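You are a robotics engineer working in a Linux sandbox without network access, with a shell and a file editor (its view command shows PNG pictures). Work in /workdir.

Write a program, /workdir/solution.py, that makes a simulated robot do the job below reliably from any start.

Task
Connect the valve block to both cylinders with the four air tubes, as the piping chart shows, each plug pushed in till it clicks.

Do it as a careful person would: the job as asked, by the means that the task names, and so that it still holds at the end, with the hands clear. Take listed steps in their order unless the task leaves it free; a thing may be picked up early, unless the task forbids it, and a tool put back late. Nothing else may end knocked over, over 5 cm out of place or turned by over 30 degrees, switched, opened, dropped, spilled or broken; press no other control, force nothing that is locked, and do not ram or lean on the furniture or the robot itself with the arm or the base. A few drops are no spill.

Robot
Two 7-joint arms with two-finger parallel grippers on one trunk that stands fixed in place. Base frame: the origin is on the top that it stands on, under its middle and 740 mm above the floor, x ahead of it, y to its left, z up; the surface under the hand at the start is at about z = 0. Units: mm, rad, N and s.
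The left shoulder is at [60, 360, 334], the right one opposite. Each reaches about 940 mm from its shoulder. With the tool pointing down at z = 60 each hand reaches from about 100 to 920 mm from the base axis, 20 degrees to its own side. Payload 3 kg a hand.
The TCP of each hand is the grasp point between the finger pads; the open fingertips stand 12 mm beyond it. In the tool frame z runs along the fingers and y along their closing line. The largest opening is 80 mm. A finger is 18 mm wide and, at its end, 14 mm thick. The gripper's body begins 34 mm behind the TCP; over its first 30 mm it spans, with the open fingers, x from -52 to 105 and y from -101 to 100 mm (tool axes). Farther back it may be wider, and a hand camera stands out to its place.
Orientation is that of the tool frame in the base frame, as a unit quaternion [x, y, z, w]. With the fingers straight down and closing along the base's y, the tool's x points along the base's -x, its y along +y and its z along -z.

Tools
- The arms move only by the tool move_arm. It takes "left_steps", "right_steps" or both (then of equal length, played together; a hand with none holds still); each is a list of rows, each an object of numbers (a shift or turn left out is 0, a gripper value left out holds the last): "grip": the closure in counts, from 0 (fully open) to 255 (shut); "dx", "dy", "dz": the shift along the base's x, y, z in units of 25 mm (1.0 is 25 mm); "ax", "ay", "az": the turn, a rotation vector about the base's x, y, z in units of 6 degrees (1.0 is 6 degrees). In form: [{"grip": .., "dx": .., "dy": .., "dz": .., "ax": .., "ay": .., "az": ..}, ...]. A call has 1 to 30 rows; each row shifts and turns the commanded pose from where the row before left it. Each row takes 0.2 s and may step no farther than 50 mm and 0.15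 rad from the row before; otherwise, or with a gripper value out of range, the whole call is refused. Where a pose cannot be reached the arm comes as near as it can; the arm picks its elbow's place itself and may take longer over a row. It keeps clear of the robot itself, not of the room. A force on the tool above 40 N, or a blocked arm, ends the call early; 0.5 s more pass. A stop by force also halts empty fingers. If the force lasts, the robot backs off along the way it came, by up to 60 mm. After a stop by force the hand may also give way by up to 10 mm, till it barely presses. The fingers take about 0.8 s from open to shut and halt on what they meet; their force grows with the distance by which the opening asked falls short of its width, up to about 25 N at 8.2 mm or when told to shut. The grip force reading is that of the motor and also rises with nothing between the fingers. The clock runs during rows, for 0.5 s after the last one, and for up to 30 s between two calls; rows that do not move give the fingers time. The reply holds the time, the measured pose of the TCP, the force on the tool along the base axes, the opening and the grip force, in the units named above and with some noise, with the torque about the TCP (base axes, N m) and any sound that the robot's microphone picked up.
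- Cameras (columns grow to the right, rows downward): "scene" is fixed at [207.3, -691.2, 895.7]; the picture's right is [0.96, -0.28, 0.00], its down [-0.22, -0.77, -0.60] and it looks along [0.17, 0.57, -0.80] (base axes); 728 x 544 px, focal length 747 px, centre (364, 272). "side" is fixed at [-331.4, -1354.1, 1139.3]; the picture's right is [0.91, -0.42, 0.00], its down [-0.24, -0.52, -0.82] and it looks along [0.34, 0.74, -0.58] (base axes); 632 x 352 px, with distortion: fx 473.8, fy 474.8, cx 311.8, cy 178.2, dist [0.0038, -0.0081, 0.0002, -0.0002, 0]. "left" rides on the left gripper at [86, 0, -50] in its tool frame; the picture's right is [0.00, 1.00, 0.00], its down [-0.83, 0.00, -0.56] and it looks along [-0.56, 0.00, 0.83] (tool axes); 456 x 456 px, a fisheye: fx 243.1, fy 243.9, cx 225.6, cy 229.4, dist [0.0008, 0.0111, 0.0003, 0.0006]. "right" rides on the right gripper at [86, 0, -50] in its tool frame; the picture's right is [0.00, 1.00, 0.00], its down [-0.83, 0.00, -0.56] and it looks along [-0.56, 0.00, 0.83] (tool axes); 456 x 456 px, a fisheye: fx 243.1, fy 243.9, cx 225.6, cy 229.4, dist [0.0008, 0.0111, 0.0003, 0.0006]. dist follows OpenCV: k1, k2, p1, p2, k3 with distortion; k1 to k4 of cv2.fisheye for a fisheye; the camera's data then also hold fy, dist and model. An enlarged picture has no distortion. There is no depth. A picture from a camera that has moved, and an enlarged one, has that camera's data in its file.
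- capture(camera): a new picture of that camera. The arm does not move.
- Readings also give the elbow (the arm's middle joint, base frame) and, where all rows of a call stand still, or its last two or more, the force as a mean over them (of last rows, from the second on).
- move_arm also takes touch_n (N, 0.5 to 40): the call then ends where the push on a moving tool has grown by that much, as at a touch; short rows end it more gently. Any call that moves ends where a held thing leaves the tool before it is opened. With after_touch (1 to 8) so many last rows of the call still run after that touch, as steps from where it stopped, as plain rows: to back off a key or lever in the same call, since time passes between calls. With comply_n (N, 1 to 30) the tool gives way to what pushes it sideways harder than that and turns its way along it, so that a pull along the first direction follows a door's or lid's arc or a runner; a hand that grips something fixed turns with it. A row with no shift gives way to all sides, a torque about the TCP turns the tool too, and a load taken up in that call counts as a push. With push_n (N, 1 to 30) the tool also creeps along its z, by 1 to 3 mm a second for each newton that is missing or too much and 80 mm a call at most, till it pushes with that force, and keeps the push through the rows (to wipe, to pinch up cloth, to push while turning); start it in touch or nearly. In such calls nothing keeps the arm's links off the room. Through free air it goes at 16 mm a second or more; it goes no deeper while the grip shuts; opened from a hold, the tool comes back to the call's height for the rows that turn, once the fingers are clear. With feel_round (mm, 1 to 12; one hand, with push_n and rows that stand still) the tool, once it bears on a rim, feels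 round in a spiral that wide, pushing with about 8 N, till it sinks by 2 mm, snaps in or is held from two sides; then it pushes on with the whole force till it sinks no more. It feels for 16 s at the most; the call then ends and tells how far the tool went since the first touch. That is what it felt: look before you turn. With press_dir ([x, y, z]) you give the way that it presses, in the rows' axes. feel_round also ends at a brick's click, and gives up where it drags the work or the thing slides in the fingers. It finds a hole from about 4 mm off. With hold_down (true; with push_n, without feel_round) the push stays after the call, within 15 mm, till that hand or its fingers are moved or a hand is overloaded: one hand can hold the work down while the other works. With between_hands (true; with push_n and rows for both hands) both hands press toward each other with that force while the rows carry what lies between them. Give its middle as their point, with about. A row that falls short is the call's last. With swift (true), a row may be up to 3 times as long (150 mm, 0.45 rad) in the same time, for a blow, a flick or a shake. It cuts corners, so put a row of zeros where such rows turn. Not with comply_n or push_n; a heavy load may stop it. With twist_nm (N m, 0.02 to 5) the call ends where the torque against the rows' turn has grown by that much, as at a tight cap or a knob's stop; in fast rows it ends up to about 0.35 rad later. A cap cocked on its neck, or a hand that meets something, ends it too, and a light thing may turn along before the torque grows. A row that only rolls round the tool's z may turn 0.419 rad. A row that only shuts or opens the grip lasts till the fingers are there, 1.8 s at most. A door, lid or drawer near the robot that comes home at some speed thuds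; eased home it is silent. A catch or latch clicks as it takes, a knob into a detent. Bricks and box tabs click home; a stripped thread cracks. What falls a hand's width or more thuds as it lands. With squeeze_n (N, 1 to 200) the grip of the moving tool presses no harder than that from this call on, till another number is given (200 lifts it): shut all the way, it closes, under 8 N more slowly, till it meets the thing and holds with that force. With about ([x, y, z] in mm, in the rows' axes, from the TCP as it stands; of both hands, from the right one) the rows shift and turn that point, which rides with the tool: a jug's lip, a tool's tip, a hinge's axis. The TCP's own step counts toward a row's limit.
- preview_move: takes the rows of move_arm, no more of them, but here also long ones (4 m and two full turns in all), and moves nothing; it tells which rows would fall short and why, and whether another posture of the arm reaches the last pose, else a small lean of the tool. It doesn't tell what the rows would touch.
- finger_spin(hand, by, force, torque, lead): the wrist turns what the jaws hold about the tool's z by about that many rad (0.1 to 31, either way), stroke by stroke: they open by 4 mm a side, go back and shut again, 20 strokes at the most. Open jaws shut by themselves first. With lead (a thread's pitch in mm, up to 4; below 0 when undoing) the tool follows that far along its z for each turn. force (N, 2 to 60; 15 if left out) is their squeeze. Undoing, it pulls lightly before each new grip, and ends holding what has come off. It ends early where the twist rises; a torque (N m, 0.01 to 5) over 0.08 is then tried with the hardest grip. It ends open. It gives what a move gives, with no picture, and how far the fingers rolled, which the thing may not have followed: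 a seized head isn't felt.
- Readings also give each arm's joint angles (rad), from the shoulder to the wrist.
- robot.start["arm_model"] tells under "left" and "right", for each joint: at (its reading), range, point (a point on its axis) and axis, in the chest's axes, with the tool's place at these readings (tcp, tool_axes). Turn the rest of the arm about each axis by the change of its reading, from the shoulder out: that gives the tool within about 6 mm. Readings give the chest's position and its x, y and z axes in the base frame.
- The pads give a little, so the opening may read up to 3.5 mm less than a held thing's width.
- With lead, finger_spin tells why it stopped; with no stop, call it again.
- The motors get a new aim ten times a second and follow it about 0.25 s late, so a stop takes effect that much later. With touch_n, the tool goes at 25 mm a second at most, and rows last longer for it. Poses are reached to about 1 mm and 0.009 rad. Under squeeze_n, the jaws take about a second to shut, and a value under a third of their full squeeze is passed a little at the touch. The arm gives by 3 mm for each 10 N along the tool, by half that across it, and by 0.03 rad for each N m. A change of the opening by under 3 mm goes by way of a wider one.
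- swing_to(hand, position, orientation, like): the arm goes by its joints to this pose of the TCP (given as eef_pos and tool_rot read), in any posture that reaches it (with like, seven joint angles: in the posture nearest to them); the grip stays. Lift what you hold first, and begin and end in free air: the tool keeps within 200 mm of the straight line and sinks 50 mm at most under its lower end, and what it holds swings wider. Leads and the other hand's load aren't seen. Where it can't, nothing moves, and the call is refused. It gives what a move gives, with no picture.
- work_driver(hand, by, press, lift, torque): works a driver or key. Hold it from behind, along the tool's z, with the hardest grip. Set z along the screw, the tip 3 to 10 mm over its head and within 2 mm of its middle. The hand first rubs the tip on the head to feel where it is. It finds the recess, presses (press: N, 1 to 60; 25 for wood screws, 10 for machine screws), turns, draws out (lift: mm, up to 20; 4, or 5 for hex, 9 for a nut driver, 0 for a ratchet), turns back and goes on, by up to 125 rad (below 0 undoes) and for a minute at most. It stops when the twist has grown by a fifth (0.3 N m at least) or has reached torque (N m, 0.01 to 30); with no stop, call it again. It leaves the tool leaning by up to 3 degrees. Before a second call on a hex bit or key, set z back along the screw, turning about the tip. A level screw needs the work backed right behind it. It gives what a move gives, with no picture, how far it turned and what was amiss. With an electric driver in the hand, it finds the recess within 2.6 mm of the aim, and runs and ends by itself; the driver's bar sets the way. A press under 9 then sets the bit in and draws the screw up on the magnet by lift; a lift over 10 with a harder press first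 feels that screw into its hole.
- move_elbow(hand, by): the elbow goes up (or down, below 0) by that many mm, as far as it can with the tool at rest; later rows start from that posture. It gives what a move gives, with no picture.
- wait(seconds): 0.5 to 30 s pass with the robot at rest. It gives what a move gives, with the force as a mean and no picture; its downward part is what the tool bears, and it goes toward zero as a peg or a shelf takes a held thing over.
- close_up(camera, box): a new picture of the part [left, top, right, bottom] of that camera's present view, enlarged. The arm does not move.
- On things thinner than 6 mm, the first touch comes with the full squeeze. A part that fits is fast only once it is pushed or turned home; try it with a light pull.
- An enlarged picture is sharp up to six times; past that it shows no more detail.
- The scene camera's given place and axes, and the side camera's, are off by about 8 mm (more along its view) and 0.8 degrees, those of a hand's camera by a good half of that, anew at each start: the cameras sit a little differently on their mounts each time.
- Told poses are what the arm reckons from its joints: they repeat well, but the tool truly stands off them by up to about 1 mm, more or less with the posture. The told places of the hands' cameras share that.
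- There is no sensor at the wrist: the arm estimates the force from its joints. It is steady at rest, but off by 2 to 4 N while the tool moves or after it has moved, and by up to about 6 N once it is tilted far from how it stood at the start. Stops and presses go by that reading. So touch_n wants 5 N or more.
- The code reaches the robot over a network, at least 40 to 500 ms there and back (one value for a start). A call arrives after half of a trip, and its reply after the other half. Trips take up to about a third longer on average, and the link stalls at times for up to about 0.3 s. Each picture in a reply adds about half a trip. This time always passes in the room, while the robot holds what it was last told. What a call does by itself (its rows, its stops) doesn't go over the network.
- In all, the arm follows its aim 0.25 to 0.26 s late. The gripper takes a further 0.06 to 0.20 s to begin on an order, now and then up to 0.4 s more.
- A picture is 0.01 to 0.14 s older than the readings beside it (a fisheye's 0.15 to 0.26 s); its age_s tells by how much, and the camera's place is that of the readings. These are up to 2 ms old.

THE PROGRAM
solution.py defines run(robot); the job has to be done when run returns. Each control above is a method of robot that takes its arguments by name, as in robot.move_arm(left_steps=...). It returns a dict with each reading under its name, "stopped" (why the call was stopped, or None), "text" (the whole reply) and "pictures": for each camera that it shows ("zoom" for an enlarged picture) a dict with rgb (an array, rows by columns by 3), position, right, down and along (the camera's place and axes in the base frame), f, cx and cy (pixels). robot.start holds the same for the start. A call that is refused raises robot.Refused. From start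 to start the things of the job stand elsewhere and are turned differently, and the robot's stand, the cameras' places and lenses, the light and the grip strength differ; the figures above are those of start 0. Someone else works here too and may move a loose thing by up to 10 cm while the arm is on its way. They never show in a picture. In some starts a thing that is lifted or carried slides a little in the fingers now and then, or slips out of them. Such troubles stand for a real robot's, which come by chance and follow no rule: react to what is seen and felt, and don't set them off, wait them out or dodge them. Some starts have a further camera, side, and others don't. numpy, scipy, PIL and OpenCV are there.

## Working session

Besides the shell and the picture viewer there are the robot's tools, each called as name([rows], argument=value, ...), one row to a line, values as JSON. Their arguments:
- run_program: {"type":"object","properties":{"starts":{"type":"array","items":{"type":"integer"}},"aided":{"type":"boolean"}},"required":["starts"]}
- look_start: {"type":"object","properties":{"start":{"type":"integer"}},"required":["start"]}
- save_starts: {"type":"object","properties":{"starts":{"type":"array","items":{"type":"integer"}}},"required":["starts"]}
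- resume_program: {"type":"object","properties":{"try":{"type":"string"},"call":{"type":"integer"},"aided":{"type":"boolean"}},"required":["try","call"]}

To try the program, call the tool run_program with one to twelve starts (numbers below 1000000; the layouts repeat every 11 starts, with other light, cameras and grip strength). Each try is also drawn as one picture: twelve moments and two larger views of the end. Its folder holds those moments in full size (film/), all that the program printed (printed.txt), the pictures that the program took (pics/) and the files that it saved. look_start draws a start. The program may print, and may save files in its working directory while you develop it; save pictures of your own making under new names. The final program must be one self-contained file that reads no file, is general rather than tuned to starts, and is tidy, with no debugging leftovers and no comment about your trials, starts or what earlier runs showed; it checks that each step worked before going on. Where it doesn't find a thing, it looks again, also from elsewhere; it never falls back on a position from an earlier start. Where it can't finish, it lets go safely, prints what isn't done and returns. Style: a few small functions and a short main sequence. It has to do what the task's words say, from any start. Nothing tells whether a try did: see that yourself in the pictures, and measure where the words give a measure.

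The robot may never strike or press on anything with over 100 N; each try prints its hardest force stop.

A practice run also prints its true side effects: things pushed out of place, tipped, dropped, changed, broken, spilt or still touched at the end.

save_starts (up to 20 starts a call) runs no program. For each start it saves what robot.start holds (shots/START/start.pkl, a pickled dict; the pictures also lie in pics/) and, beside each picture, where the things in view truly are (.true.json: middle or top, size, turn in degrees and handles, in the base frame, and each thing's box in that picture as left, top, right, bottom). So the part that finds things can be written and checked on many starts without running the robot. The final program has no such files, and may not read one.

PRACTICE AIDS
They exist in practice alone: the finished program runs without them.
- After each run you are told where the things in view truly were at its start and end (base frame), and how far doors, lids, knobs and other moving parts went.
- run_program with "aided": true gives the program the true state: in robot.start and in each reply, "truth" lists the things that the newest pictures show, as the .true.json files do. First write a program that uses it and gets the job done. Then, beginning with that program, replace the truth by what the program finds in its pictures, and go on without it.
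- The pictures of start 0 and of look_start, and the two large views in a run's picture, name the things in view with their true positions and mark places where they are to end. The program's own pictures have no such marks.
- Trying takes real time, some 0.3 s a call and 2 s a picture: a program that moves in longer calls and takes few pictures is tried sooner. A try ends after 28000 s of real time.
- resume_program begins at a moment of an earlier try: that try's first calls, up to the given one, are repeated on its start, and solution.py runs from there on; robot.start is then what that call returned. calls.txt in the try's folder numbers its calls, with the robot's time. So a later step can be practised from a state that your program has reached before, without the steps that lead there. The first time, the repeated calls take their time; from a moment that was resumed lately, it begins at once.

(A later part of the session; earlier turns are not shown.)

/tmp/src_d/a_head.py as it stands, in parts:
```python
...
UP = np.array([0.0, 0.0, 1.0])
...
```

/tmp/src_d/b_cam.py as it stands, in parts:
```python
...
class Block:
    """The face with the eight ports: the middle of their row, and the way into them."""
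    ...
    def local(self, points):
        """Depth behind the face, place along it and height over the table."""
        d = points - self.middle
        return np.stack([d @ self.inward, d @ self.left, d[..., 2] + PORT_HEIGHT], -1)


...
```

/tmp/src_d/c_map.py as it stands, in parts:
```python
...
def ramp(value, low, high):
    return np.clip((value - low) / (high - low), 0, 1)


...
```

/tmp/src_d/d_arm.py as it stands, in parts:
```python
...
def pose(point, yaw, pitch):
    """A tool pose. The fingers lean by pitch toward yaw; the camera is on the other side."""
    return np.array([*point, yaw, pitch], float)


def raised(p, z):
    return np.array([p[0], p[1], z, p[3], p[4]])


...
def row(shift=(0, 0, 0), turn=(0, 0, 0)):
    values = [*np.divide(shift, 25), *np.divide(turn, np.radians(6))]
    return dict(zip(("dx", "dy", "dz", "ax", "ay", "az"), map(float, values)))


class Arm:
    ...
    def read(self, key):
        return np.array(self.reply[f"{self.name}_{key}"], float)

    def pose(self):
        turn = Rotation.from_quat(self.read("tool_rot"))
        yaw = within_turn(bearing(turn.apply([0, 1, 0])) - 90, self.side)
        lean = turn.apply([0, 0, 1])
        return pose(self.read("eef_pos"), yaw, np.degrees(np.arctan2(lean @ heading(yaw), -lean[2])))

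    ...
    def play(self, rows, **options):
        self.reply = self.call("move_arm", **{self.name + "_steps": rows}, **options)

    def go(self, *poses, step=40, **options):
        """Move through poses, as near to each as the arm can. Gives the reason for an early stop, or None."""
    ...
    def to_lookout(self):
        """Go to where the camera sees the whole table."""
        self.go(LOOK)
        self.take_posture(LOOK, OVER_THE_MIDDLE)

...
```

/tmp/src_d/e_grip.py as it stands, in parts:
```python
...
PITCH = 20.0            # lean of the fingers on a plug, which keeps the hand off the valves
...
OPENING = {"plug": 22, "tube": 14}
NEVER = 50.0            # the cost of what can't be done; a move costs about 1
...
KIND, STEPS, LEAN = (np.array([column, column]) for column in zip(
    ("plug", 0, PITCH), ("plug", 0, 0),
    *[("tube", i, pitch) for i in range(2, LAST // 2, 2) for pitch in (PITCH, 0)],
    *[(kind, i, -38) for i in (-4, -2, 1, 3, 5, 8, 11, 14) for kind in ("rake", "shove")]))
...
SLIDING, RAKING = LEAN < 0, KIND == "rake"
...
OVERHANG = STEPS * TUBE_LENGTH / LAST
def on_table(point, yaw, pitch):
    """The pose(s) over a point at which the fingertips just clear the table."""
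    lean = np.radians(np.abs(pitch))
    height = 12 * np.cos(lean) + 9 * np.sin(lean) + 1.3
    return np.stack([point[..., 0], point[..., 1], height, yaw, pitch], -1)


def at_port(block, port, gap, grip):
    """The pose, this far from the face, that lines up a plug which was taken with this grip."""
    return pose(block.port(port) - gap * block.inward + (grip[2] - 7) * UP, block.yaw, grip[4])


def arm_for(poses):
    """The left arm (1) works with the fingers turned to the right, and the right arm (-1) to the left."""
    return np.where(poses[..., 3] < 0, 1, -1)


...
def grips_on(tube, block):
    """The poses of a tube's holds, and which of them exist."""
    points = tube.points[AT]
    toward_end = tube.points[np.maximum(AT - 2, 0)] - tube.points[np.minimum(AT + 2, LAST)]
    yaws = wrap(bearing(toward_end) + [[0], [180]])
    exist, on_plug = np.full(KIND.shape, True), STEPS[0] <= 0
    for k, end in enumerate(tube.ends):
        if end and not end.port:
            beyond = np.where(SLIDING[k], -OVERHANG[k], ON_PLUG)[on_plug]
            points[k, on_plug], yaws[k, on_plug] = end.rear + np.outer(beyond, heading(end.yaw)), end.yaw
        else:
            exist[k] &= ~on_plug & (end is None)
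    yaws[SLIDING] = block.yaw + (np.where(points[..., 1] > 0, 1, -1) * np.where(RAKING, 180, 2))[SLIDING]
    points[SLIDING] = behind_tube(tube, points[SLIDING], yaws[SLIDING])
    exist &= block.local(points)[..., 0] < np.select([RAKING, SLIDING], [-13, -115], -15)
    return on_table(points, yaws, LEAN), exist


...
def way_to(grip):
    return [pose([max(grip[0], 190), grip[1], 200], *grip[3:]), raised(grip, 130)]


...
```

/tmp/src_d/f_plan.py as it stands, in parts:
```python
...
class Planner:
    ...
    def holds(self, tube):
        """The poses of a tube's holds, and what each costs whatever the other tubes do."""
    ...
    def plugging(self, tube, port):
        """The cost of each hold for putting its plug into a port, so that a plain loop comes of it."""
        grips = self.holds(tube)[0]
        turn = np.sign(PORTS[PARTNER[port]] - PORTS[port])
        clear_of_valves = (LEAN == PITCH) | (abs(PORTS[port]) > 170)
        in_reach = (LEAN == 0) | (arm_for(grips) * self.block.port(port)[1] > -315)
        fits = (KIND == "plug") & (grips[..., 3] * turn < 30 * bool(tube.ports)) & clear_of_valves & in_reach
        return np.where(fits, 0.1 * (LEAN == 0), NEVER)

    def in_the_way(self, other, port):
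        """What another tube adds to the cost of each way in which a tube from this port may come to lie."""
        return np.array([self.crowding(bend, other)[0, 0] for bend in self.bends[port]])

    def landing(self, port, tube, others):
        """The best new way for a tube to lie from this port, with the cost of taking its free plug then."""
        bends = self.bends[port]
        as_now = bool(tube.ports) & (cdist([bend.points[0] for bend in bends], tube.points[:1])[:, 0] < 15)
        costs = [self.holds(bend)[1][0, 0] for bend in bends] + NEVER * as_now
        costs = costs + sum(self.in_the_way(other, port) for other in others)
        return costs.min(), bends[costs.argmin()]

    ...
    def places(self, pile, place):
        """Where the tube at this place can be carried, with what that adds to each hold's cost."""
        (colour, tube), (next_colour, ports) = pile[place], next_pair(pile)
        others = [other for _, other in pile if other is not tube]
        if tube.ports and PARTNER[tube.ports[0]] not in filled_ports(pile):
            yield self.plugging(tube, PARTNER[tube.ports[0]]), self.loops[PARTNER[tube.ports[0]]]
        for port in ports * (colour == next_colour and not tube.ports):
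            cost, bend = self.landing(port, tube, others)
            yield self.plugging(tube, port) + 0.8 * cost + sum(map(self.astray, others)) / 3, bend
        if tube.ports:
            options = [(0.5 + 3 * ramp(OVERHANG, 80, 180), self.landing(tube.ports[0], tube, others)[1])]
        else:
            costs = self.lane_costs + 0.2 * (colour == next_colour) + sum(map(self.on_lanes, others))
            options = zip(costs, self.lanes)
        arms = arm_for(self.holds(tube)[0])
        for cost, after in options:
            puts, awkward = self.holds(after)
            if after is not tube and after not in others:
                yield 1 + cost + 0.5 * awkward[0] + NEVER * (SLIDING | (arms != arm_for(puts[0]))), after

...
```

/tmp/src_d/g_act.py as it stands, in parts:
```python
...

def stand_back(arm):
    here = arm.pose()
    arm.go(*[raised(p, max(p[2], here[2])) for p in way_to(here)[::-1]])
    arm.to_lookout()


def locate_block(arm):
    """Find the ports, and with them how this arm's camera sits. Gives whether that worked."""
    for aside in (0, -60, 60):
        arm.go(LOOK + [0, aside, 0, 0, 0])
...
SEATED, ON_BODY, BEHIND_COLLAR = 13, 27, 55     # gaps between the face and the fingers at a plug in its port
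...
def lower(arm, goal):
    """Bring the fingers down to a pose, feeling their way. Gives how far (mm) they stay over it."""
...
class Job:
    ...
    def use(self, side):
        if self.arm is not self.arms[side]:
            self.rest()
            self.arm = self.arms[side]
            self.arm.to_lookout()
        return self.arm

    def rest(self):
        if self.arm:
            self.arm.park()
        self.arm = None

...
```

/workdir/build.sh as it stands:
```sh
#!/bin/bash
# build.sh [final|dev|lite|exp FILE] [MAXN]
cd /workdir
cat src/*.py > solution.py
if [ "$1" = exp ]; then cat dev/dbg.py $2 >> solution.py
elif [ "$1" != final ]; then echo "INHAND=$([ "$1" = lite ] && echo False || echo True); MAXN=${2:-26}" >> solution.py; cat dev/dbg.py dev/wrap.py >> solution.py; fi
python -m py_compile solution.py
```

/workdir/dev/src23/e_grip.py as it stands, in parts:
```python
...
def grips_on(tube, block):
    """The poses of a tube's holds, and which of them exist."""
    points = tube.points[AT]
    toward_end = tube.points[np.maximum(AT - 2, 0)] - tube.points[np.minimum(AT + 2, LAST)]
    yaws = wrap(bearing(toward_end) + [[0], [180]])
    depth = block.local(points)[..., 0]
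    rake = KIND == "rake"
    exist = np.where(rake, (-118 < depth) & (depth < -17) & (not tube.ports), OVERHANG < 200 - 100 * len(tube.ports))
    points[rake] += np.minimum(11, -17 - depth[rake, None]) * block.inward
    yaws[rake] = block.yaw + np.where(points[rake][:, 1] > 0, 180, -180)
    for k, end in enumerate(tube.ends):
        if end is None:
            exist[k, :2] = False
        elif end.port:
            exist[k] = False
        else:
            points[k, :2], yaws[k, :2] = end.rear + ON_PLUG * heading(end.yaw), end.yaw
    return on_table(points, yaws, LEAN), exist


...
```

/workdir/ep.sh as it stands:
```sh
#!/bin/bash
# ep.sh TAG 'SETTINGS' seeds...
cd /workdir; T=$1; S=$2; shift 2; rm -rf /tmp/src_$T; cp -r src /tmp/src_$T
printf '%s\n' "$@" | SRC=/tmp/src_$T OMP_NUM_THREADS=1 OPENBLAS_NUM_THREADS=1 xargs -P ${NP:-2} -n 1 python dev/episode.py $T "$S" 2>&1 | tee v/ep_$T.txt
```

```bash
cd /workdir && awk '$2>812 && $2<834' runs/033_start20012/calls.txt; python - <<'EOF'
import re
p='src/g_act.py'; s=open(p).read()
old='''def stand_back(arm):
    here = arm.pose()
    arm.go(*[raised(p, max(p[2], here[2])) for p in way_to(here)[::-1]])
    arm.to_lookout()
'''
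new='''def stand_back(arm):
    """Lift the hand clear and go to the lookout. If a joint is at its end, unwind the arm first."""
    here = arm.pose()
    arm.go(*[raised(p, max(p[2], here[2])) for p in way_to(here)[::-1]])
    if arm.pose()[2] < 180:
        unwound = pose([210, 0, arm.pose()[2]], -60 * arm.side, PITCH)
        arm.go(unwound, raised(unwound, 200), step=25)
    arm.to_lookout()
'''
assert old in s; open(p,'w').write(s.replace(old,new))
p='src/e_grip.py'; s=open(p).read()
old='''    exist &= block.local(points)[..., 0] < np.select([RAKING, SLIDING], [-13, -115], -15)
    return on_table(points, yaws, LEAN), exist
'''
new='''    depth = block.local(points)[..., 0]
    exist &= depth < np.select([RAKING, SLIDING], [-12, -115], -15)
    points -= (RAKING * np.maximum(depth + 17, 0))[..., None] * block.inward
    return on_table(points, yaws, LEAN), exist
'''
assert old in s; open(p,'w').write(s.replace(old,new))
p='src/f_plan.py'; s=open(p).read()
old='''        if tube.ports:
            options = [(0.5 + 3 * ramp(OVERHANG, 80, 180), self.landing(tube.ports[0], tube, others)[1])]
        else:
            costs = self.lane_costs + 0.2 * (colour == next_colour) + sum(map(self.on_lanes, others))
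            options = zip(costs, self.lanes)
        arms = arm_for(self.holds(tube)[0])
'''
new='''        grips = self.holds(tube)[0]
        if tube.ports:
            bend = self.landing(tube.ports[0], tube, others)[1]
            idle = np.linalg.norm((self.holds(bend)[0][0] - grips)[..., :2], axis=-1) < 15
            options = [(0.5 + 3 * ramp(OVERHANG, 80, 180) + NEVER * idle, bend)]
        else:
            costs = self.lane_costs + 0.2 * (colour == next_colour) + sum(map(self.on_lanes, others))
            options = zip(costs, self.lanes)
        arms = arm_for(grips)
'''
assert old in s; open(p,'w').write(s.replace(old,new))
EOF
cat > dev/x_back.py <<'EOF'
def run(robot):
    arm=Arm(robot,-1); _c=arm.call
    def call(control,**k):
        r=_c(control,**k); print(control,r.get('time_s'),r.get('right_eef_pos'),r.get('right_joint angles'),r.get('stopped'),[v[:80] for a,v in r.items() if 'out of reach' in a]); return r
    arm.call=call
    print(arm.pose()); stand_back(arm)
EOF
./build.sh exp dev/x_back.py; python dev/episode.py d "TOP=6; HOLDS=0" 205:1
```

```text
349 815.0 s move_arm
350 816.1 s move_arm
351 818.5 s move_arm
352 819.6 s move_arm
353 822.1 s move_arm
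354 824.4 s move_arm
355 825.7 s move_arm
356 826.8 s move_arm
357 827.6 s move_arm
358 828.3 s move_arm
359 832.0 s swing_to
360 832.0 s close_up
361 832.1 s close_up
362 832.2 s close_up
blue [(127, 221, 77), (32, -138, -107)] 
black [(294, -119, -93), (316, 252, 85)] astray
blue [(152, -235, -91), (151, 137, 92)] 
black [(80, -196, -89), (84, 176, 88)] 
1.3 1 rake -2 [ 308. -135.   16. -180.  -38.] own 0.0 all 0.0 m 67 [[180, -119], [316, 252]] 0
1.3 2 shove 3 [144. 112.  16.   2. -38.] own 0.0 all 0.0 m 60 [[152, -235], [188, 138]] -2
1.3 2 shove 3 [144. 112.  16.   2. -38.] own 0.0 all 0.0 m 60 [[152, -235], [198, 139]] -2
1.3 2 shove 5 [144.  96.  16.   2. -38.] own 0.0 all 0.0 m 73 [[152, -235], [188, 138]] -2
1.3 2 shove 5 [144.  96.  16.   2. -38.] own 0.0 all 0.0 m 73 [[152, -235], [198, 138]] -2
1.4 2 shove 1 [135. 128.  16.   2. -38.] own 0.0 all 0.1 m 42 [[152, -235], [180, 138]] -2
best (np.float64(1.2999999999999998), 1, np.str_('rake'))
```

resume_program(try="033_start20012", call=355)

```text
start 20012: the program ran to its end; ended at 835 s after 5 calls; force stops 0; side effects: none; picture: runs/035_start20012/film.png
truly, at the start (base frame, mm): blue air tube middle [64.0, -32.0, 4.0]; blue tube plug middle [86.0, 174.0, 7.0], turned -94.0 degrees; blue tube plug middle [34.0, -237.0, 7.0], turned -76.0 degrees; black air tube middle [215.0, -41.0, 4.0]; black tube plug middle [207.0, 166.0, 7.0], turned -67.0 degrees; black tube plug middle [214.0, -248.0, 7.0], turned -79.0 degrees; blue air tube middle [214.0, -251.0, 8.0]; blue tube plug middle [98.0, -84.0, 7.0], turned 134.0 degrees; blue tube plug middle [282.0, -444.0, 7.0], turned 28.0 degrees; black air tube middle [288.0, -102.0, 6.0]; black tube plug middle [260.0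, 104.0, 7.0], turned -174.0 degrees; black tube plug middle [304.0, -308.0, 7.0], turned 3.0 degrees; piping chart middle [545.0, -95.0, 133.0], turned -88.0 degrees; leaflet middle [529.0, -545.0, 133.0], turned -90.0 degrees; filter bowl middle [200.0, -550.0, 111.0], turned -90.0 degrees; baffle nut middle [200.0, -550.0, 106.0], turned -90.0 degrees
truly, at the end (base frame, mm): blue air tube middle [67.0, -32.0, 4.0]; blue tube plug middle [86.0, 174.0, 7.0], turned -80.0 degrees; blue tube plug middle [34.0, -237.0, 7.0], turned -90.0 degrees; black air tube middle [219.0, -228.0, 37.0]; black tube plug middle [317.0, -120.0, 45.0], turned -90.0 degrees; black tube plug middle [317.0, -336.0, 45.0], turned -90.0 degrees; blue air tube middle [213.0, -172.0, 40.0]; blue tube plug middle [317.0, -80.0, 45.0], turned -82.0 degrees; blue tube plug middle [317.0, -264.0, 45.0], turned 101.0 degrees; black air tube middle [119.0, 13.0, 5.0]; black tube plug middle [140.0, 219.0, 7.0], turned 86.0 degrees; black tube plug middle [105.0, -194.0, 7.0], turned 85.0 degrees; piping chart middle [545.0, -95.0, 133.0], turned -88.0 degrees
[265.3        -79.8         53.4         -0.35837635  20.03604269]
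move_arm 826.8 [264.7, -79.3, 116.4] [2.861, 0.504, -1.45, 2.916, 0.946, 0.19, 0.511] None ['row 2 (row 2: joint 1 at its end (1 is at the shoulder); short by 14.0 mm and 0.']
move_arm 827.6 [264.8, -79.3, 116.5] [2.861, 0.504, -1.449, 2.916, 0.948, 0.188, 0.51] None ['row 1 (row 1: joint 1 at its end (1 is at the shoulder); short by 28.0 mm and 0.']
move_arm 830.5 [210.9, 0.0, 129.7] [2.618, 0.023, -1.216, 2.894, 0.805, -0.14, -0.464] None ["row 10 (row 10: the arm can't take that pose from this posture; short by 8.0 mm "]
move_arm 831.3 [210.3, 0.4, 131.1] [2.733, 0.056, -1.288, 2.852, 1.042, -0.096, -0.644] None ["row 1 (row 1: the arm can't take that pose from this posture; short by 20.0 mm a"]
swing_to 834.6 [209.8, 0.1, 320.4] [1.07, -0.398, 0.007, 2.501, 0.251, 1.175, 0.962] None []
```

```bash
cd /workdir && grep -n "unwound" src/g_act.py && grep -n "idle" src/f_plan.py && grep -n "depth + 17" src/e_grip.py && cat v/ep_d.txt | tail -14; ps aux | grep "episode" | grep -v grep | wc -l
```

```text
12:        unwound = pose([210, 0, arm.pose()[2]], -60 * arm.side, PITCH)
13:        arm.go(unwound, raised(unwound, 200), step=25)
188:            idle = np.linalg.norm((self.holds(bend)[0][0] - grips)[..., :2], axis=-1) < 15
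189:            options = [(0.5 + 3 * ramp(OVERHANG, 80, 180) + NEVER * idle, bend)]
89:    points -= (RAKING * np.maximum(depth + 17, 0))[..., None] * block.inward
d 218 L9 ok 19 DkrrDDrrSFSFvrSFkSF D0:7/19 D4:3/19 D5:11/19 141s cpu 16
d 219 L10 ok 18 DrrDkkSDkFSFvrSFSF D0:13/19 D3:4/19 D7:3/5 119s cpu 10
d 221 L1 ok 16 DrkDkDS!FrrSFSFSF D0:6/19 D3:18/19 D5:9/19 116s cpu 12
d 222 L2 ok 16 rrrkrSFvrSFSFSDF D14:1/5 114s cpu 11
d 220 L0 ok 31 rkrrDvvDvxxvvrrvrvDrSFSFvSbrFSF D4:16/19 D7:11/19 D18:18/19 303s cpu 52
d 224 L4 ok 17 rDrkrSFSDFrDrSFSF D1:2/19 D8:1/5 D11:6/19 126s cpu 11
d 223 L3 ok 29 rkrvvvrvrrDrDrSFvDrSFvrkSFrSF D10:8/19 D12:5/19 D17:1/19 224s cpu 34
d 225 L5 ok 16 krkrSFrSFDvSFvSF D9:10/19 98s cpu 8
d 227 L7 FAIL 2 Dr D0:4/19 stuck 16s cpu 6
d 228 L8 ok 15 krkrSDkFSFrSFSF D5:3/5 98s cpu 10
d 226 L6 ok 22 DrrkrDvvrrDrSFvrSFSFSF D0:10/19 D5:15/19 D10:12/19 176s cpu 29
d 229 L9 ok 18 rkrrvrSFrkSFrSFDSF D15:16/19 122s cpu 16
d 230 L10 ok 20 rrkkSFDDrDrSFvrrSFSF D6:4/19 D7:6/19 D9:8/19 126s cpu 9
d 231 L0 ok 24 rkkDvDrkrDvrSvFrSFvrSFSF D3:13/19 D5:8/19 D9:13/19 118s cpu 16
0
```

```bash
cd /workdir && timeout 560 ./ep.sh e "CAP=45; ORDER='colour'; DROP=0.25" 205 216 227 206; awk 'length>110 {print FILENAME": "FNR}' src/*.py
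```

```text
e 216 L7 ok 15 rkDSFSFSDDvFrSF D2:18/19 D8:2/5 D9:1/5 99s cpu 7
e 205 L7 ok 13 rkrSFDSFSFrSF D5:8/19 109s cpu 8
e 227 L7 ok 15 DrkrSFSFSDkFDSF D0:4/19 D9:4/5 D12:13/19 66s cpu 6
e 206 L8 ok 23 krkrDrvSFSFrDvSDvrbkFSF D4:17/19 D12:17/19 D15:2/5 130s cpu 13
```

```bash
cd /workdir && ./build.sh final && wc -l solution.py && grep -n "open(\|pickle\|truth\|imwrite" solution.py; python -m pyflakes solution.py 2>&1 | head; cp solution.py dev/final_v1.py; rm -rf dev/src_v1; cp -r src dev/src_v1; md5sum solution.py; df -h /workdir | tail -1
```

```text
1260 solution.py
python3.13: No module named pyflakes
d4dc3d09ede15583d5c318b1927fc82c  solution.py
/dev/vda        252G  6.5G   75G   8% /
```

run_program(starts=[30000,30001,30002,30003,30004,30005,30006,30007,30008,30009,30010,30015])

```text
start 30000: the program ran to its end; ended at 1637 s after 685 calls; force stops 0; side effects: none; picture: runs/036_start30000/film.png
truly, at the start (base frame, mm): blue air tube middle [64.0, -32.0, 4.0]; blue tube plug middle [86.0, 174.0, 7.0], turned -94.0 degrees; blue tube plug middle [34.0, -237.0, 7.0], turned -76.0 degrees; black air tube middle [215.0, -41.0, 4.0]; black tube plug middle [207.0, 166.0, 7.0], turned -67.0 degrees; black tube plug middle [214.0, -248.0, 7.0], turned -79.0 degrees; blue air tube middle [214.0, -251.0, 8.0]; blue tube plug middle [98.0, -84.0, 7.0], turned 134.0 degrees; blue tube plug middle [282.0, -444.0, 7.0], turned 28.0 degrees; black air tube middle [288.0, -102.0, 6.0]; black tube plug middle [260.0, 104.0, 7.0], turned -174.0 degrees; black tube plug middle [304.0, -308.0, 7.0], turned 3.0 degrees; piping chart middle [545.0, -95.0, 133.0], turned -88.0 degrees; leaflet middle [529.0, -545.0, 133.0], turned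 -90.0 degrees; filter bowl middle [200.0, -550.0, 111.0], turned -90.0 degrees; baffle nut middle [200.0, -550.0, 106.0], turned -90.0 degrees
truly, at the end (base frame, mm): blue air tube middle [209.0, -90.0, 46.0]; blue tube plug middle [317.0, -16.0, 45.0], turned -89.0 degrees; blue tube plug middle [317.0, -160.0, 45.0], turned -92.0 degrees; black air tube middle [226.0, -71.0, 43.0]; black tube plug middle [317.0, 56.0, 45.0], turned -89.0 degrees; black tube plug middle [317.0, -200.0, 45.0], turned -129.0 degrees; blue air tube middle [214.0, -173.0, 36.0]; blue tube plug middle [317.0, -80.0, 45.0], turned -89.0 degrees; blue tube plug middle [317.0, -264.0, 45.0], turned -91.0 degrees; black air tube middle [220.0, -228.0, 34.0]; black tube plug middle [317.0, -120.0, 45.0], turned -90.0 degrees; black tube plug middle [317.0, -336.0, 45.0], turned -91.0 degrees
All four tubes are connected.

start 30001: the program ran to its end; ended at 1213 s after 447 calls; force stops 0; side effects: none; picture: runs/036_start30001/film.png
truly, at the start (base frame, mm): blue air tube middle [235.0, -139.0, 4.0]; blue tube plug middle [280.0, 63.0, 7.0], turned -61.0 degrees; blue tube plug middle [171.0, -336.0, 7.0], turned -94.0 degrees; black air tube middle [99.0, -67.0, 4.0]; black tube plug middle [53.0, 135.0, 7.0], turned -75.0 degrees; black tube plug middle [138.0, -270.0, 7.0], turned -57.0 degrees; blue air tube middle [174.0, -19.0, 4.0]; blue tube plug middle [153.0, 187.0, 7.0], turned -86.0 degrees; blue tube plug middle [184.0, -225.0, 7.0], turned -81.0 degrees; black air tube middle [221.0, -73.0, 9.0]; black tube plug middle [228.0, 134.0, 7.0], turned 172.0 degrees; black tube plug middle [247.0, -277.0, 7.0], turned 14.0 degrees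; leaflet middle [529.0, -445.0, 133.0], turned -90.0 degrees; piping chart middle [526.0, 14.0, 133.0], turned -90.0 degrees; shim carton middle [595.0, 315.0, 23.0], turned -93.0 degrees; fuse carton middle [500.0, 310.0, 23.0], turned -85.0 degrees
truly, at the end (base frame, mm): blue air tube middle [209.0, 11.0, 48.0]; blue tube plug middle [317.0, 84.0, 45.0], turned 89.0 degrees; blue tube plug middle [317.0, -60.0, 45.0], turned 91.0 degrees; black air tube middle [226.0, 28.0, 43.0]; black tube plug middle [317.0, 156.0, 45.0], turned -89.0 degrees; black tube plug middle [317.0, -100.0, 45.0], turned -105.0 degrees; blue air tube middle [214.0, -71.0, 38.0]; blue tube plug middle [317.0, 20.0, 45.0], turned 95.0 degrees; blue tube plug middle [317.0, -164.0, 45.0], turned -76.0 degrees; black air tube middle [217.0, -128.0, 37.0]; black tube plug middle [317.0, -20.0, 45.0], turned 88.0 degrees; black tube plug middle [317.0, -236.0, 45.0], turned 90.0 degrees
All four tubes are connected.

start 30002: the program ran to its end; ended at 976 s after 408 calls; force stops 0; side effects: none; picture: runs/036_start30002/film.png
truly, at the start (base frame, mm): blue air tube middle [41.0, -34.0, 4.0]; blue tube plug middle [69.0, 171.0, 7.0], turned -95.0 degrees; blue tube plug middle [4.0, -238.0, 7.0], turned -78.0 degrees; black air tube middle [140.0, -64.0, 4.0]; black tube plug middle [131.0, 143.0, 7.0], turned -85.0 degrees; black tube plug middle [141.0, -271.0, 7.0], turned -68.0 degrees; blue air tube middle [278.0, -137.0, 6.0]; blue tube plug middle [283.0, 70.0, 7.0], turned 174.0 degrees; blue tube plug middle [273.0, -345.0, 7.0], turned -1.0 degrees; black air tube middle [238.0, -71.0, 4.0]; black tube plug middle [245.0, 136.0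, 7.0], turned -89.0 degrees; black tube plug middle [223.0, -277.0, 7.0], turned -72.0 degrees; leaflet middle [529.0, -445.0, 133.0], turned -90.0 degrees; piping chart middle [522.0, 6.0, 133.0], turned -93.0 degrees; fuse carton middle [500.0, 310.0, 23.0], turned -85.0 degrees; shim carton middle [595.0, 315.0, 23.0], turned -93.0 degrees
truly, at the end (base frame, mm): blue air tube middle [209.0, 13.0, 43.0]; blue tube plug middle [317.0, 84.0, 45.0], turned 98.0 degrees; blue tube plug middle [317.0, -60.0, 45.0], turned -2.0 degrees; black air tube middle [227.0, 28.0, 39.0]; black tube plug middle [317.0, 156.0, 45.0], turned 97.0 degrees; black tube plug middle [317.0, -100.0, 45.0], turned -79.0 degrees; blue air tube middle [213.0, -72.0, 38.0]; blue tube plug middle [317.0, 20.0, 45.0], turned 90.0 degrees; blue tube plug middle [317.0, -164.0, 45.0], turned 90.0 degrees; black air tube middle [220.0, -127.0, 29.0]; black tube plug middle [317.0, -20.0, 45.0], turned -90.0 degrees; black tube plug middle [317.0, -236.0, 45.0], turned -91.0 degrees
All four tubes are connected.

start 30003: the program ran to its end; ended at 1093 s after 439 calls; force stops 0; side effects: none; picture: runs/036_start30003/film.png
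truly, at the start (base frame, mm): blue air tube middle [182.0, -218.0, 4.0]; blue tube plug middle [156.0, -13.0, 7.0], turned -80.0 degrees; blue tube plug middle [200.0, -424.0, 7.0], turned -63.0 degrees; black air tube middle [120.0, -51.0, 4.0]; black tube plug middle [84.0, 152.0, 7.0], turned -77.0 degrees; black tube plug middle [148.0, -257.0, 7.0], turned -60.0 degrees; blue air tube middle [174.0, -29.0, 4.0]; blue tube plug middle [127.0, 173.0, 7.0], turned -74.0 degrees; blue tube plug middle [213.0, -232.0, 7.0], turned -57.0 degrees; black air tube middle [259.0, -172.0, 4.0]; black tube plug middle [274.0, 34.0, 7.0], turned -92.0 degrees; black tube plug middle [236.0, -378.0, 7.0], turned -74.0 degrees; filter bowl middle [200.0, -550.0, 111.0], turned -90.0 degrees; baffle nut middle [200.0, -550.0, 106.0], turned -90.0 degrees; bowl guard middle [200.0, -550.0, 97.0], turned -90.0 degrees; leaflet middle [529.0, -545.0, 133.0], turned -90.0 degrees
truly, at the end (base frame, mm): blue air tube middle [209.0, -90.0, 44.0]; blue tube plug middle [317.0, -16.0, 45.0], turned -90.0 degrees; blue tube plug middle [317.0, -160.0, 45.0], turned -96.0 degrees; black air tube middle [227.0, -72.0, 41.0]; black tube plug middle [317.0, 56.0, 45.0], turned 98.0 degrees; black tube plug middle [317.0, -200.0, 45.0], turned -57.0 degrees; blue air tube middle [214.0, -172.0, 37.0]; blue tube plug middle [317.0, -80.0, 45.0], turned -90.0 degrees; blue tube plug middle [317.0, -264.0, 45.0], turned -90.0 degrees; black air tube middle [218.0, -228.0, 35.0]; black tube plug middle [317.0, -120.0, 45.0], turned 89.0 degrees; black tube plug middle [317.0, -336.0, 45.0], turned 90.0 degrees
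All four tubes are connected.

start 30004: the program ran to its end; ended at 867 s after 361 calls; force stops 0; side effects: none; picture: runs/036_start30004/film.png
truly, at the start (base frame, mm): blue air tube middle [83.0, 38.0, 4.0]; blue tube plug middle [133.0, 239.0, 7.0], turned -102.0 degrees; blue tube plug middle [24.0, -161.0, 7.0], turned -84.0 degrees; black air tube middle [207.0, 64.0, 4.0]; black tube plug middle [206.0, 271.0, 7.0], turned -108.0 degrees; black tube plug middle [232.0, -141.0, 7.0], turned -49.0 degrees; blue air tube middle [153.0, -47.0, 4.0]; blue tube plug middle [151.0, 160.0, 7.0], turned -78.0 degrees; blue tube plug middle [150.0, -254.0, 7.0], turned -71.0 degrees; black air tube middle [306.0, 65.0, 4.0]; black tube plug middle [318.0, 272.0, 7.0], turned -98.0 degrees; black tube plug middle [290.0, -141.0, 7.0], turned -90.0 degrees; piping chart middle [535.0, 15.0, 133.0], turned -88.0 degrees; leaflet middle [529.0, -445.0, 133.0], turned -90.0 degrees; filter bowl middle [200.0, -450.0, 111.0], turned -90.0 degrees; baffle nut middle [200.0, -450.0, 106.0], turned -90.0 degrees
truly, at the end (base frame, mm): blue air tube middle [209.0, 12.0, 49.0]; blue tube plug middle [317.0, 84.0, 45.0], turned 89.0 degrees; blue tube plug middle [317.0, -60.0, 45.0], turned 90.0 degrees; black air tube middle [225.0, 28.0, 42.0]; black tube plug middle [317.0, 156.0, 45.0], turned 90.0 degrees; black tube plug middle [317.0, -100.0, 45.0], turned 90.0 degrees; blue air tube middle [214.0, -72.0, 36.0]; blue tube plug middle [317.0, 20.0, 45.0], turned -90.0 degrees; blue tube plug middle [317.0, -164.0, 45.0], turned -90.0 degrees; black air tube middle [219.0, -128.0, 33.0]; black tube plug middle [317.0, -20.0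, 45.0], turned 93.0 degrees; black tube plug middle [317.0, -236.0, 45.0], turned -35.0 degrees
All four tubes are connected.

start 30005: the program ran to its end; ended at 1192 s after 488 calls; force stops 0; side effects: none; picture: runs/036_start30005/film.png
truly, at the start (base frame, mm): blue air tube middle [83.0, 39.0, 4.0]; blue tube plug middle [88.0, 246.0, 7.0], turned -89.0 degrees; blue tube plug middle [70.0, -167.0, 7.0], turned -72.0 degrees; black air tube middle [131.0, -58.0, 4.0]; black tube plug middle [119.0, 149.0, 7.0], turned -84.0 degrees; black tube plug middle [135.0, -265.0, 7.0], turned -67.0 degrees; blue air tube middle [295.0, -142.0, 4.0]; blue tube plug middle [283.0, 65.0, 7.0], turned -84.0 degrees; blue tube plug middle [300.0, -349.0, 7.0], turned -67.0 degrees; black air tube middle [254.0, 33.0, 4.0]; black tube plug middle [237.0, 240.0, 7.0], turned -83.0 degrees; black tube plug middle [262.0, -173.0, 7.0], turned -66.0 degrees; piping chart middle [531.0, 24.0, 133.0], turned -94.0 degrees; leaflet middle [529.0, -445.0, 133.0], turned -90.0 degrees; fuse carton middle [500.0, 310.0, 23.0], turned -85.0 degrees; shim carton middle [595.0, 315.0, 23.0], turned -93.0 degrees
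truly, at the end (base frame, mm): blue air tube middle [214.0, -72.0, 36.0]; blue tube plug middle [317.0, 20.0, 45.0], turned 91.0 degrees; blue tube plug middle [317.0, -164.0, 45.0], turned -47.0 degrees; black air tube middle [219.0, -128.0, 34.0]; black tube plug middle [317.0, -20.0, 45.0], turned -90.0 degrees; black tube plug middle [317.0, -236.0, 45.0], turned -91.0 degrees; blue air tube middle [209.0, 11.0, 45.0]; blue tube plug middle [317.0, 84.0, 45.0], turned -51.0 degrees; blue tube plug middle [317.0, -60.0, 45.0], turned 92.0 degrees; black air tube middle [225.0, 27.0, 42.0]; black tube plug middle [317.0, 156.0, 45.0], turned 59.0 degrees; black tube plug middle [317.0, -100.0, 45.0], turned -91.0 degrees
All four tubes are connected.

start 30006: the program ran to its end; ended at 953 s after 409 calls; force stops 0; side effects: none; picture: runs/036_start30006/film.png
truly, at the start (base frame, mm): blue air tube middle [191.0, 54.0, 4.0]; blue tube plug middle [175.0, 259.0, 7.0], turned -125.0 degrees; blue tube plug middle [244.0, -146.0, 7.0], turned -36.0 degrees; black air tube middle [93.0, -25.0, 4.0]; black tube plug middle [139.0, 177.0, 7.0], turned -89.0 degrees; black tube plug middle [39.0, -224.0, 7.0], turned -81.0 degrees; blue air tube middle [271.0, 56.0, 4.0]; blue tube plug middle [232.0, 260.0, 7.0], turned -81.0 degrees; blue tube plug middle [309.0, -147.0, 7.0], turned -72.0 degrees; black air tube middle [249.0, -116.0, 4.0]; black tube plug middle [215.0, 88.0, 7.0], turned -86.0 degrees; black tube plug middle [283.0, -320.0, 7.0], turned -72.0 degrees; piping chart middle [526.0, 21.0, 133.0], turned -91.0 degrees; leaflet middle [529.0, -445.0, 133.0], turned -90.0 degrees; fuse carton middle [500.0, 310.0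, 23.0], turned -85.0 degrees; shim carton middle [595.0, 315.0, 23.0], turned -93.0 degrees
truly, at the end (base frame, mm): blue air tube middle [209.0, 11.0, 48.0]; blue tube plug middle [317.0, 84.0, 45.0], turned -30.0 degrees; blue tube plug middle [317.0, -60.0, 45.0], turned 106.0 degrees; black air tube middle [217.0, -128.0, 39.0]; black tube plug middle [317.0, -20.0, 45.0], turned 90.0 degrees; black tube plug middle [317.0, -236.0, 45.0], turned 90.0 degrees; blue air tube middle [213.0, -73.0, 40.0]; blue tube plug middle [317.0, 20.0, 45.0], turned -90.0 degrees; blue tube plug middle [317.0, -164.0, 45.0], turned 119.0 degrees; black air tube middle [226.0, 28.0, 44.0]; black tube plug middle [317.0, 156.0, 45.0], turned -89.0 degrees; black tube plug middle [317.0, -100.0, 45.0], turned -111.0 degrees
All four tubes are connected.

start 30007: the program ran to its end; ended at 1514 s after 652 calls; force stops 0; side effects: none; picture: runs/036_start30007/film.png
truly, at the start (base frame, mm): blue air tube middle [64.0, -13.0, 4.0]; blue tube plug middle [45.0, 194.0, 7.0], turned -85.0 degrees; blue tube plug middle [76.0, -219.0, 7.0], turned -65.0 degrees; black air tube middle [241.0, -119.0, 4.0]; black tube plug middle [274.0, 85.0, 7.0], turned -76.0 degrees; black tube plug middle [190.0, -319.0, 7.0], turned -103.0 degrees; blue air tube middle [155.0, 28.0, 4.0]; blue tube plug middle [94.0, 226.0, 7.0], turned -69.0 degrees; blue tube plug middle [206.0, -172.0, 7.0], turned -69.0 degrees; black air tube middle [219.0, -12.0, 6.0]; black tube plug middle [169.0, 188.0, 7.0], turned -97.0 degrees; black tube plug middle [302.0, -200.0, 7.0], turned 122.0 degrees; piping chart middle [537.0, 20.0, 133.0], turned -91.0 degrees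; leaflet middle [529.0, -445.0, 133.0], turned -90.0 degrees; filter bowl middle [200.0, -450.0, 111.0], turned -90.0 degrees; baffle nut middle [200.0, -450.0, 106.0], turned -90.0 degrees
truly, at the end (base frame, mm): blue air tube middle [213.0, -71.0, 36.0]; blue tube plug middle [317.0, 20.0, 45.0], turned 91.0 degrees; blue tube plug middle [316.0, -164.0, 45.0], turned 85.0 degrees; black air tube middle [226.0, 27.0, 41.0]; black tube plug middle [316.0, 156.0, 45.0], turned -88.0 degrees; black tube plug middle [317.0, -100.0, 45.0], turned -91.0 degrees; blue air tube middle [210.0, 12.0, 42.0]; blue tube plug middle [317.0, 84.0, 45.0], turned -91.0 degrees; blue tube plug middle [317.0, -60.0, 45.0], turned 174.0 degrees; black air tube middle [219.0, -127.0, 35.0]; black tube plug middle [317.0, -20.0, 45.0], turned 93.0 degrees; black tube plug middle [317.0, -236.0, 45.0], turned 77.0 degrees
All four tubes are connected.

start 30008: the program ran to its end; ended at 1373 s after 620 calls; force stops 0; side effects: none; picture: runs/036_start30008/film.png
truly, at the start (base frame, mm): blue air tube middle [93.0, 3.0, 4.0]; blue tube plug middle [79.0, 210.0, 7.0], turned -84.0 degrees; blue tube plug middle [100.0, -204.0, 7.0], turned -66.0 degrees; black air tube middle [230.0, 75.0, 4.0]; black tube plug middle [159.0, 270.0, 7.0], turned -98.0 degrees; black tube plug middle [308.0, -117.0, 7.0], turned -62.0 degrees; blue air tube middle [246.0, -117.0, 7.0]; blue tube plug middle [304.0, 81.0, 7.0], turned -22.0 degrees; blue tube plug middle [200.0, -319.0, 8.0], turned 168.0 degrees; black air tube middle [271.0, -89.0, 10.0]; black tube plug middle [309.0, 115.0, 14.0], turned 65.0 degrees; black tube plug middle [218.0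, -288.0, 7.0], turned -147.0 degrees; piping chart middle [549.0, -8.0, 133.0], turned -91.0 degrees; leaflet middle [529.0, -445.0, 133.0], turned -90.0 degrees; filter bowl middle [200.0, -450.0, 111.0], turned -90.0 degrees; baffle nut middle [200.0, -450.0, 106.0], turned -90.0 degrees
truly, at the end (base frame, mm): blue air tube middle [209.0, 13.0, 45.0]; blue tube plug middle [317.0, 84.0, 45.0], turned -95.0 degrees; blue tube plug middle [317.0, -60.0, 45.0], turned 87.0 degrees; black air tube middle [224.0, 27.0, 41.0]; black tube plug middle [316.0, 156.0, 45.0], turned -82.0 degrees; black tube plug middle [317.0, -100.0, 45.0], turned -92.0 degrees; blue air tube middle [213.0, -72.0, 38.0]; blue tube plug middle [317.0, 20.0, 45.0], turned 89.0 degrees; blue tube plug middle [317.0, -164.0, 45.0], turned 90.0 degrees; black air tube middle [217.0, -127.0, 34.0]; black tube plug middle [317.0, -20.0, 45.0], turned 89.0 degrees; black tube plug middle [316.0, -236.0, 45.0], turned 90.0 degrees
All four tubes are connected.

start 30009: the program ran to its end; ended at 903 s after 402 calls; force stops 0; side effects: none; picture: runs/036_start30009/film.png
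truly, at the start (base frame, mm): blue air tube middle [75.0, 53.0, 4.0]; blue tube plug middle [134.0, 252.0, 7.0], turned -104.0 degrees; blue tube plug middle [9.0, -143.0, 7.0], turned -87.0 degrees; black air tube middle [248.0, -133.0, 8.0]; black tube plug middle [291.0, 69.0, 7.0], turned 78.0 degrees; black tube plug middle [196.0, -334.0, 7.0], turned -74.0 degrees; blue air tube middle [248.0, 56.0, 6.0]; blue tube plug middle [217.0, 261.0, 7.0], turned 168.0 degrees; blue tube plug middle [272.0, -149.0, 7.0], turned -79.0 degrees; black air tube middle [244.0, -8.0, 4.0]; black tube plug middle [269.0, 198.0, 7.0], turned -88.0 degrees; black tube plug middle [212.0, -213.0, 7.0], turned -84.0 degrees; leaflet middle [529.0, -445.0, 133.0], turned -90.0 degrees; filter bowl middle [200.0, -450.0, 111.0], turned -90.0 degrees; baffle nut middle [200.0, -450.0, 106.0], turned -90.0 degrees; piping chart middle [547.0, 3.0, 133.0], turned -91.0 degrees
truly, at the end (base frame, mm): blue air tube middle [210.0, 12.0, 44.0]; blue tube plug middle [317.0, 84.0, 45.0], turned -90.0 degrees; blue tube plug middle [317.0, -60.0, 45.0], turned -90.0 degrees; black air tube middle [219.0, -127.0, 32.0]; black tube plug middle [317.0, -20.0, 45.0], turned 91.0 degrees; black tube plug middle [317.0, -236.0, 45.0], turned 75.0 degrees; blue air tube middle [214.0, -73.0, 35.0]; blue tube plug middle [317.0, 20.0, 45.0], turned -90.0 degrees; blue tube plug middle [317.0, -164.0, 45.0], turned -90.0 degrees; black air tube middle [226.0, 28.0, 43.0]; black tube plug middle [317.0, 156.0, 45.0], turned -89.0 degrees; black tube plug middle [317.0, -100.0, 45.0], turned -102.0 degrees
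All four tubes are connected.

start 30010: the program ran to its end; ended at 1173 s after 456 calls; force stops 0; side effects: none; picture: runs/036_start30010/film.png
truly, at the start (base frame, mm): blue air tube middle [145.0, -24.0, 7.0]; blue tube plug middle [195.0, 176.0, 7.0], turned -155.0 degrees; blue tube plug middle [58.0, -210.0, 7.0], turned 52.0 degrees; black air tube middle [125.0, 21.0, 4.0]; black tube plug middle [98.0, 226.0, 7.0], turned -96.0 degrees; black tube plug middle [153.0, -184.0, 7.0], turned -90.0 degrees; blue air tube middle [293.0, 8.0, 4.0]; blue tube plug middle [285.0, 215.0, 7.0], turned -85.0 degrees; blue tube plug middle [292.0, -199.0, 7.0], turned -68.0 degrees; black air tube middle [234.0, -82.0, 4.0]; black tube plug middle [273.0, 122.0, 7.0], turned -98.0 degrees; black tube plug middle [188.0, -283.0, 7.0], turned -81.0 degrees; leaflet middle [529.0, -445.0, 133.0], turned -90.0 degrees; piping chart middle [533.0, 9.0, 133.0], turned -89.0 degrees; filter bowl middle [200.0, -450.0, 111.0], turned -90.0 degrees; baffle nut middle [200.0, -450.0, 106.0], turned -90.0 degrees
truly, at the end (base frame, mm): blue air tube middle [214.0, -73.0, 35.0]; blue tube plug middle [317.0, 20.0, 45.0], turned -90.0 degrees; blue tube plug middle [317.0, -164.0, 45.0], turned -90.0 degrees; black air tube middle [219.0, -128.0, 32.0]; black tube plug middle [317.0, -20.0, 45.0], turned -91.0 degrees; black tube plug middle [317.0, -236.0, 45.0], turned -89.0 degrees; blue air tube middle [209.0, 12.0, 46.0]; blue tube plug middle [317.0, 84.0, 45.0], turned 89.0 degrees; blue tube plug middle [317.0, -60.0, 45.0], turned -98.0 degrees; black air tube middle [225.0, 27.0, 40.0]; black tube plug middle [317.0, 156.0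, 45.0], turned 91.0 degrees; black tube plug middle [317.0, -100.0, 45.0], turned 90.0 degrees
All four tubes are connected.

start 30015: the program ran to its end; ended at 774 s after 346 calls; force stops 0; side effects: none; picture: runs/036_start30015/film.png
truly, at the start (base frame, mm): blue air tube middle [83.0, 38.0, 4.0]; blue tube plug middle [133.0, 239.0, 7.0], turned -102.0 degrees; blue tube plug middle [24.0, -161.0, 7.0], turned -84.0 degrees; black air tube middle [207.0, 64.0, 4.0]; black tube plug middle [205.0, 271.0, 7.0], turned -108.0 degrees; black tube plug middle [232.0, -141.0, 7.0], turned -49.0 degrees; blue air tube middle [153.0, -47.0, 4.0]; blue tube plug middle [151.0, 160.0, 7.0], turned -78.0 degrees; blue tube plug middle [150.0, -254.0, 7.0], turned -71.0 degrees; black air tube middle [306.0, 65.0, 4.0]; black tube plug middle [318.0, 272.0, 7.0], turned -98.0 degrees; black tube plug middle [290.0, -141.0, 7.0], turned -90.0 degrees; leaflet middle [529.0, -445.0, 133.0], turned -90.0 degrees; piping chart middle [535.0, 15.0, 133.0], turned -88.0 degrees; filter bowl middle [200.0, -450.0, 111.0], turned -90.0 degrees; shim carton middle [595.0, 315.0, 23.0], turned -93.0 degrees
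truly, at the end (base frame, mm): blue air tube middle [209.0, 12.0, 49.0]; blue tube plug middle [317.0, 84.0, 45.0], turned 89.0 degrees; blue tube plug middle [317.0, -60.0, 45.0], turned 91.0 degrees; black air tube middle [225.0, 28.0, 43.0]; black tube plug middle [317.0, 156.0, 45.0], turned 90.0 degrees; black tube plug middle [317.0, -100.0, 45.0], turned 90.0 degrees; blue air tube middle [214.0, -72.0, 37.0]; blue tube plug middle [317.0, 20.0, 45.0], turned -90.0 degrees; blue tube plug middle [317.0, -164.0, 45.0], turned -90.0 degrees; black air tube middle [219.0, -128.0, 33.0]; black tube plug middle [317.0, -20.0, 45.0], turned 90.0 degrees; black tube plug middle [317.0, -236.0, 45.0], turned 80.0 degrees
All four tubes are connected.
```

```bash
cd /workdir; ls runs/036_start30007 | head -20; ls runs/036_start30007/pics | wc -l; ls runs/036_start30007/pics | tail -8; ls runs/036_start30007/film; grep -v "move_arm$\|close_up$\|swing_to$\|preview_move$\|capture$" runs/036_start30007/calls.txt | head; for s in runs/036_*; do echo $s $(grep -c swing_to $s/calls.txt) $(grep -c close_up $s/calls.txt) $(grep -c move_elbow $s/calls.txt); done
```

```text
calls.txt
film
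film.png
pics
printed.txt
solution.py
268
693_zoom.json
693_zoom.png
711_zoom.json
711_zoom.png
713_zoom.json
713_zoom.png
714_zoom.json
714_zoom.png
00_0s.png
01_49s.png
02_91s.png
03_154s.png
04_250s.png
05_347s.png
06_551s.png
07_718s.png
08_888s.png
09_1098s.png
10_1286s.png
11_1514s.png
runs/036_start30000 74 131 0
runs/036_start30001 45 72 0
runs/036_start30002 42 66 1
runs/036_start30003 46 70 1
runs/036_start30004 34 57 0
runs/036_start30005 47 83 0
runs/036_start30006 43 66 0
runs/036_start30007 67 120 0
runs/036_start30008 66 110 0
runs/036_start30009 40 63 0
runs/036_start30010 45 71 0
runs/036_start30015 32 53 0
```

View /workdir/runs/036_start30007/film.png

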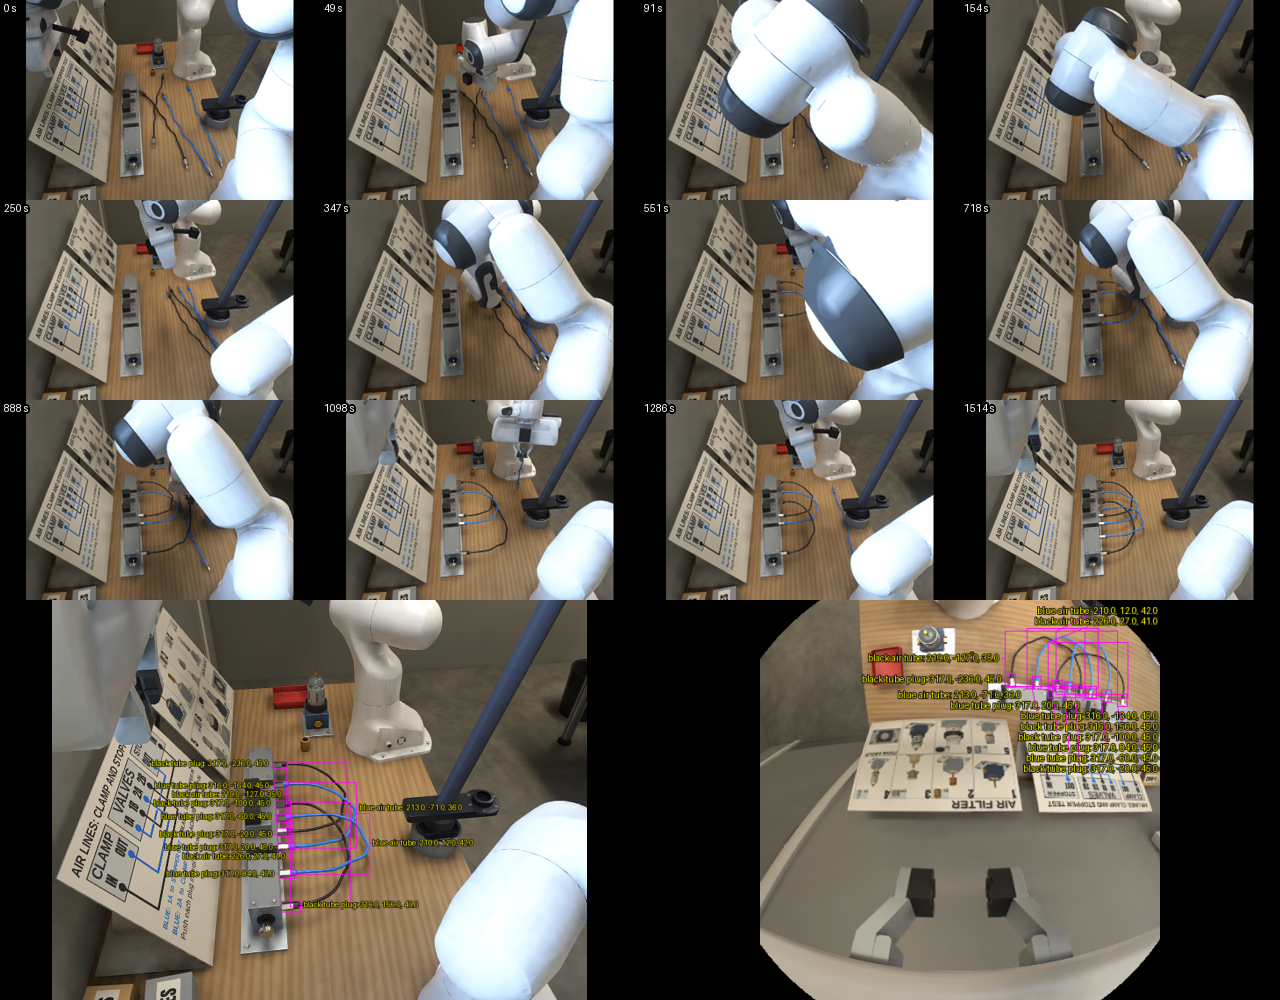

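```bash
cd /workdir && tail -4 runs/036_start30007/calls.txt; cat > dev/x_pull.py <<'EOF'
def run(robot):
    np.set_printoptions(precision=1,suppress=True)
    job=Job(robot)
    for a in job.arms.values(): a.block=Block([325,-40,45,0])
    for port in ("STOPPER OUT","CLAMP IN","1B"):
        arm=job.use(1 if port=="STOPPER OUT" or port=="1B" else -1)
        grip=on_table(0*UP,0,PITCH); seat=at_port(arm.block,port,ON_BODY,grip)
        arm.go(raised(seat,130)); arm.grip(OPENING["plug"])
        print(port,'lower',lower(arm,seat),'op',arm.grip(0),arm.pose())
        f0=np.array(arm.call('wait',seconds=0.5)[arm.name+'_ft_force'])
        for k in range(8):
            arm.play([row(-0.6*arm.block.inward),row(),row(),row()])
            f=arm.read('ft_force')-f0; print('   pull',arm.pose()[:3],f,arm.sounds)
            if abs(f[0])>8: break
        arm.grip(OPENING["plug"]+2); arm.go(raised(arm.pose(),130)); stand_back(arm)
    job.rest()
EOF
./build.sh exp dev/x_pull.py
```

```text
649 1503.5 s close_up
650 1503.9 s close_up
651 1504.2 s close_up
652 1513.7 s move_arm
```

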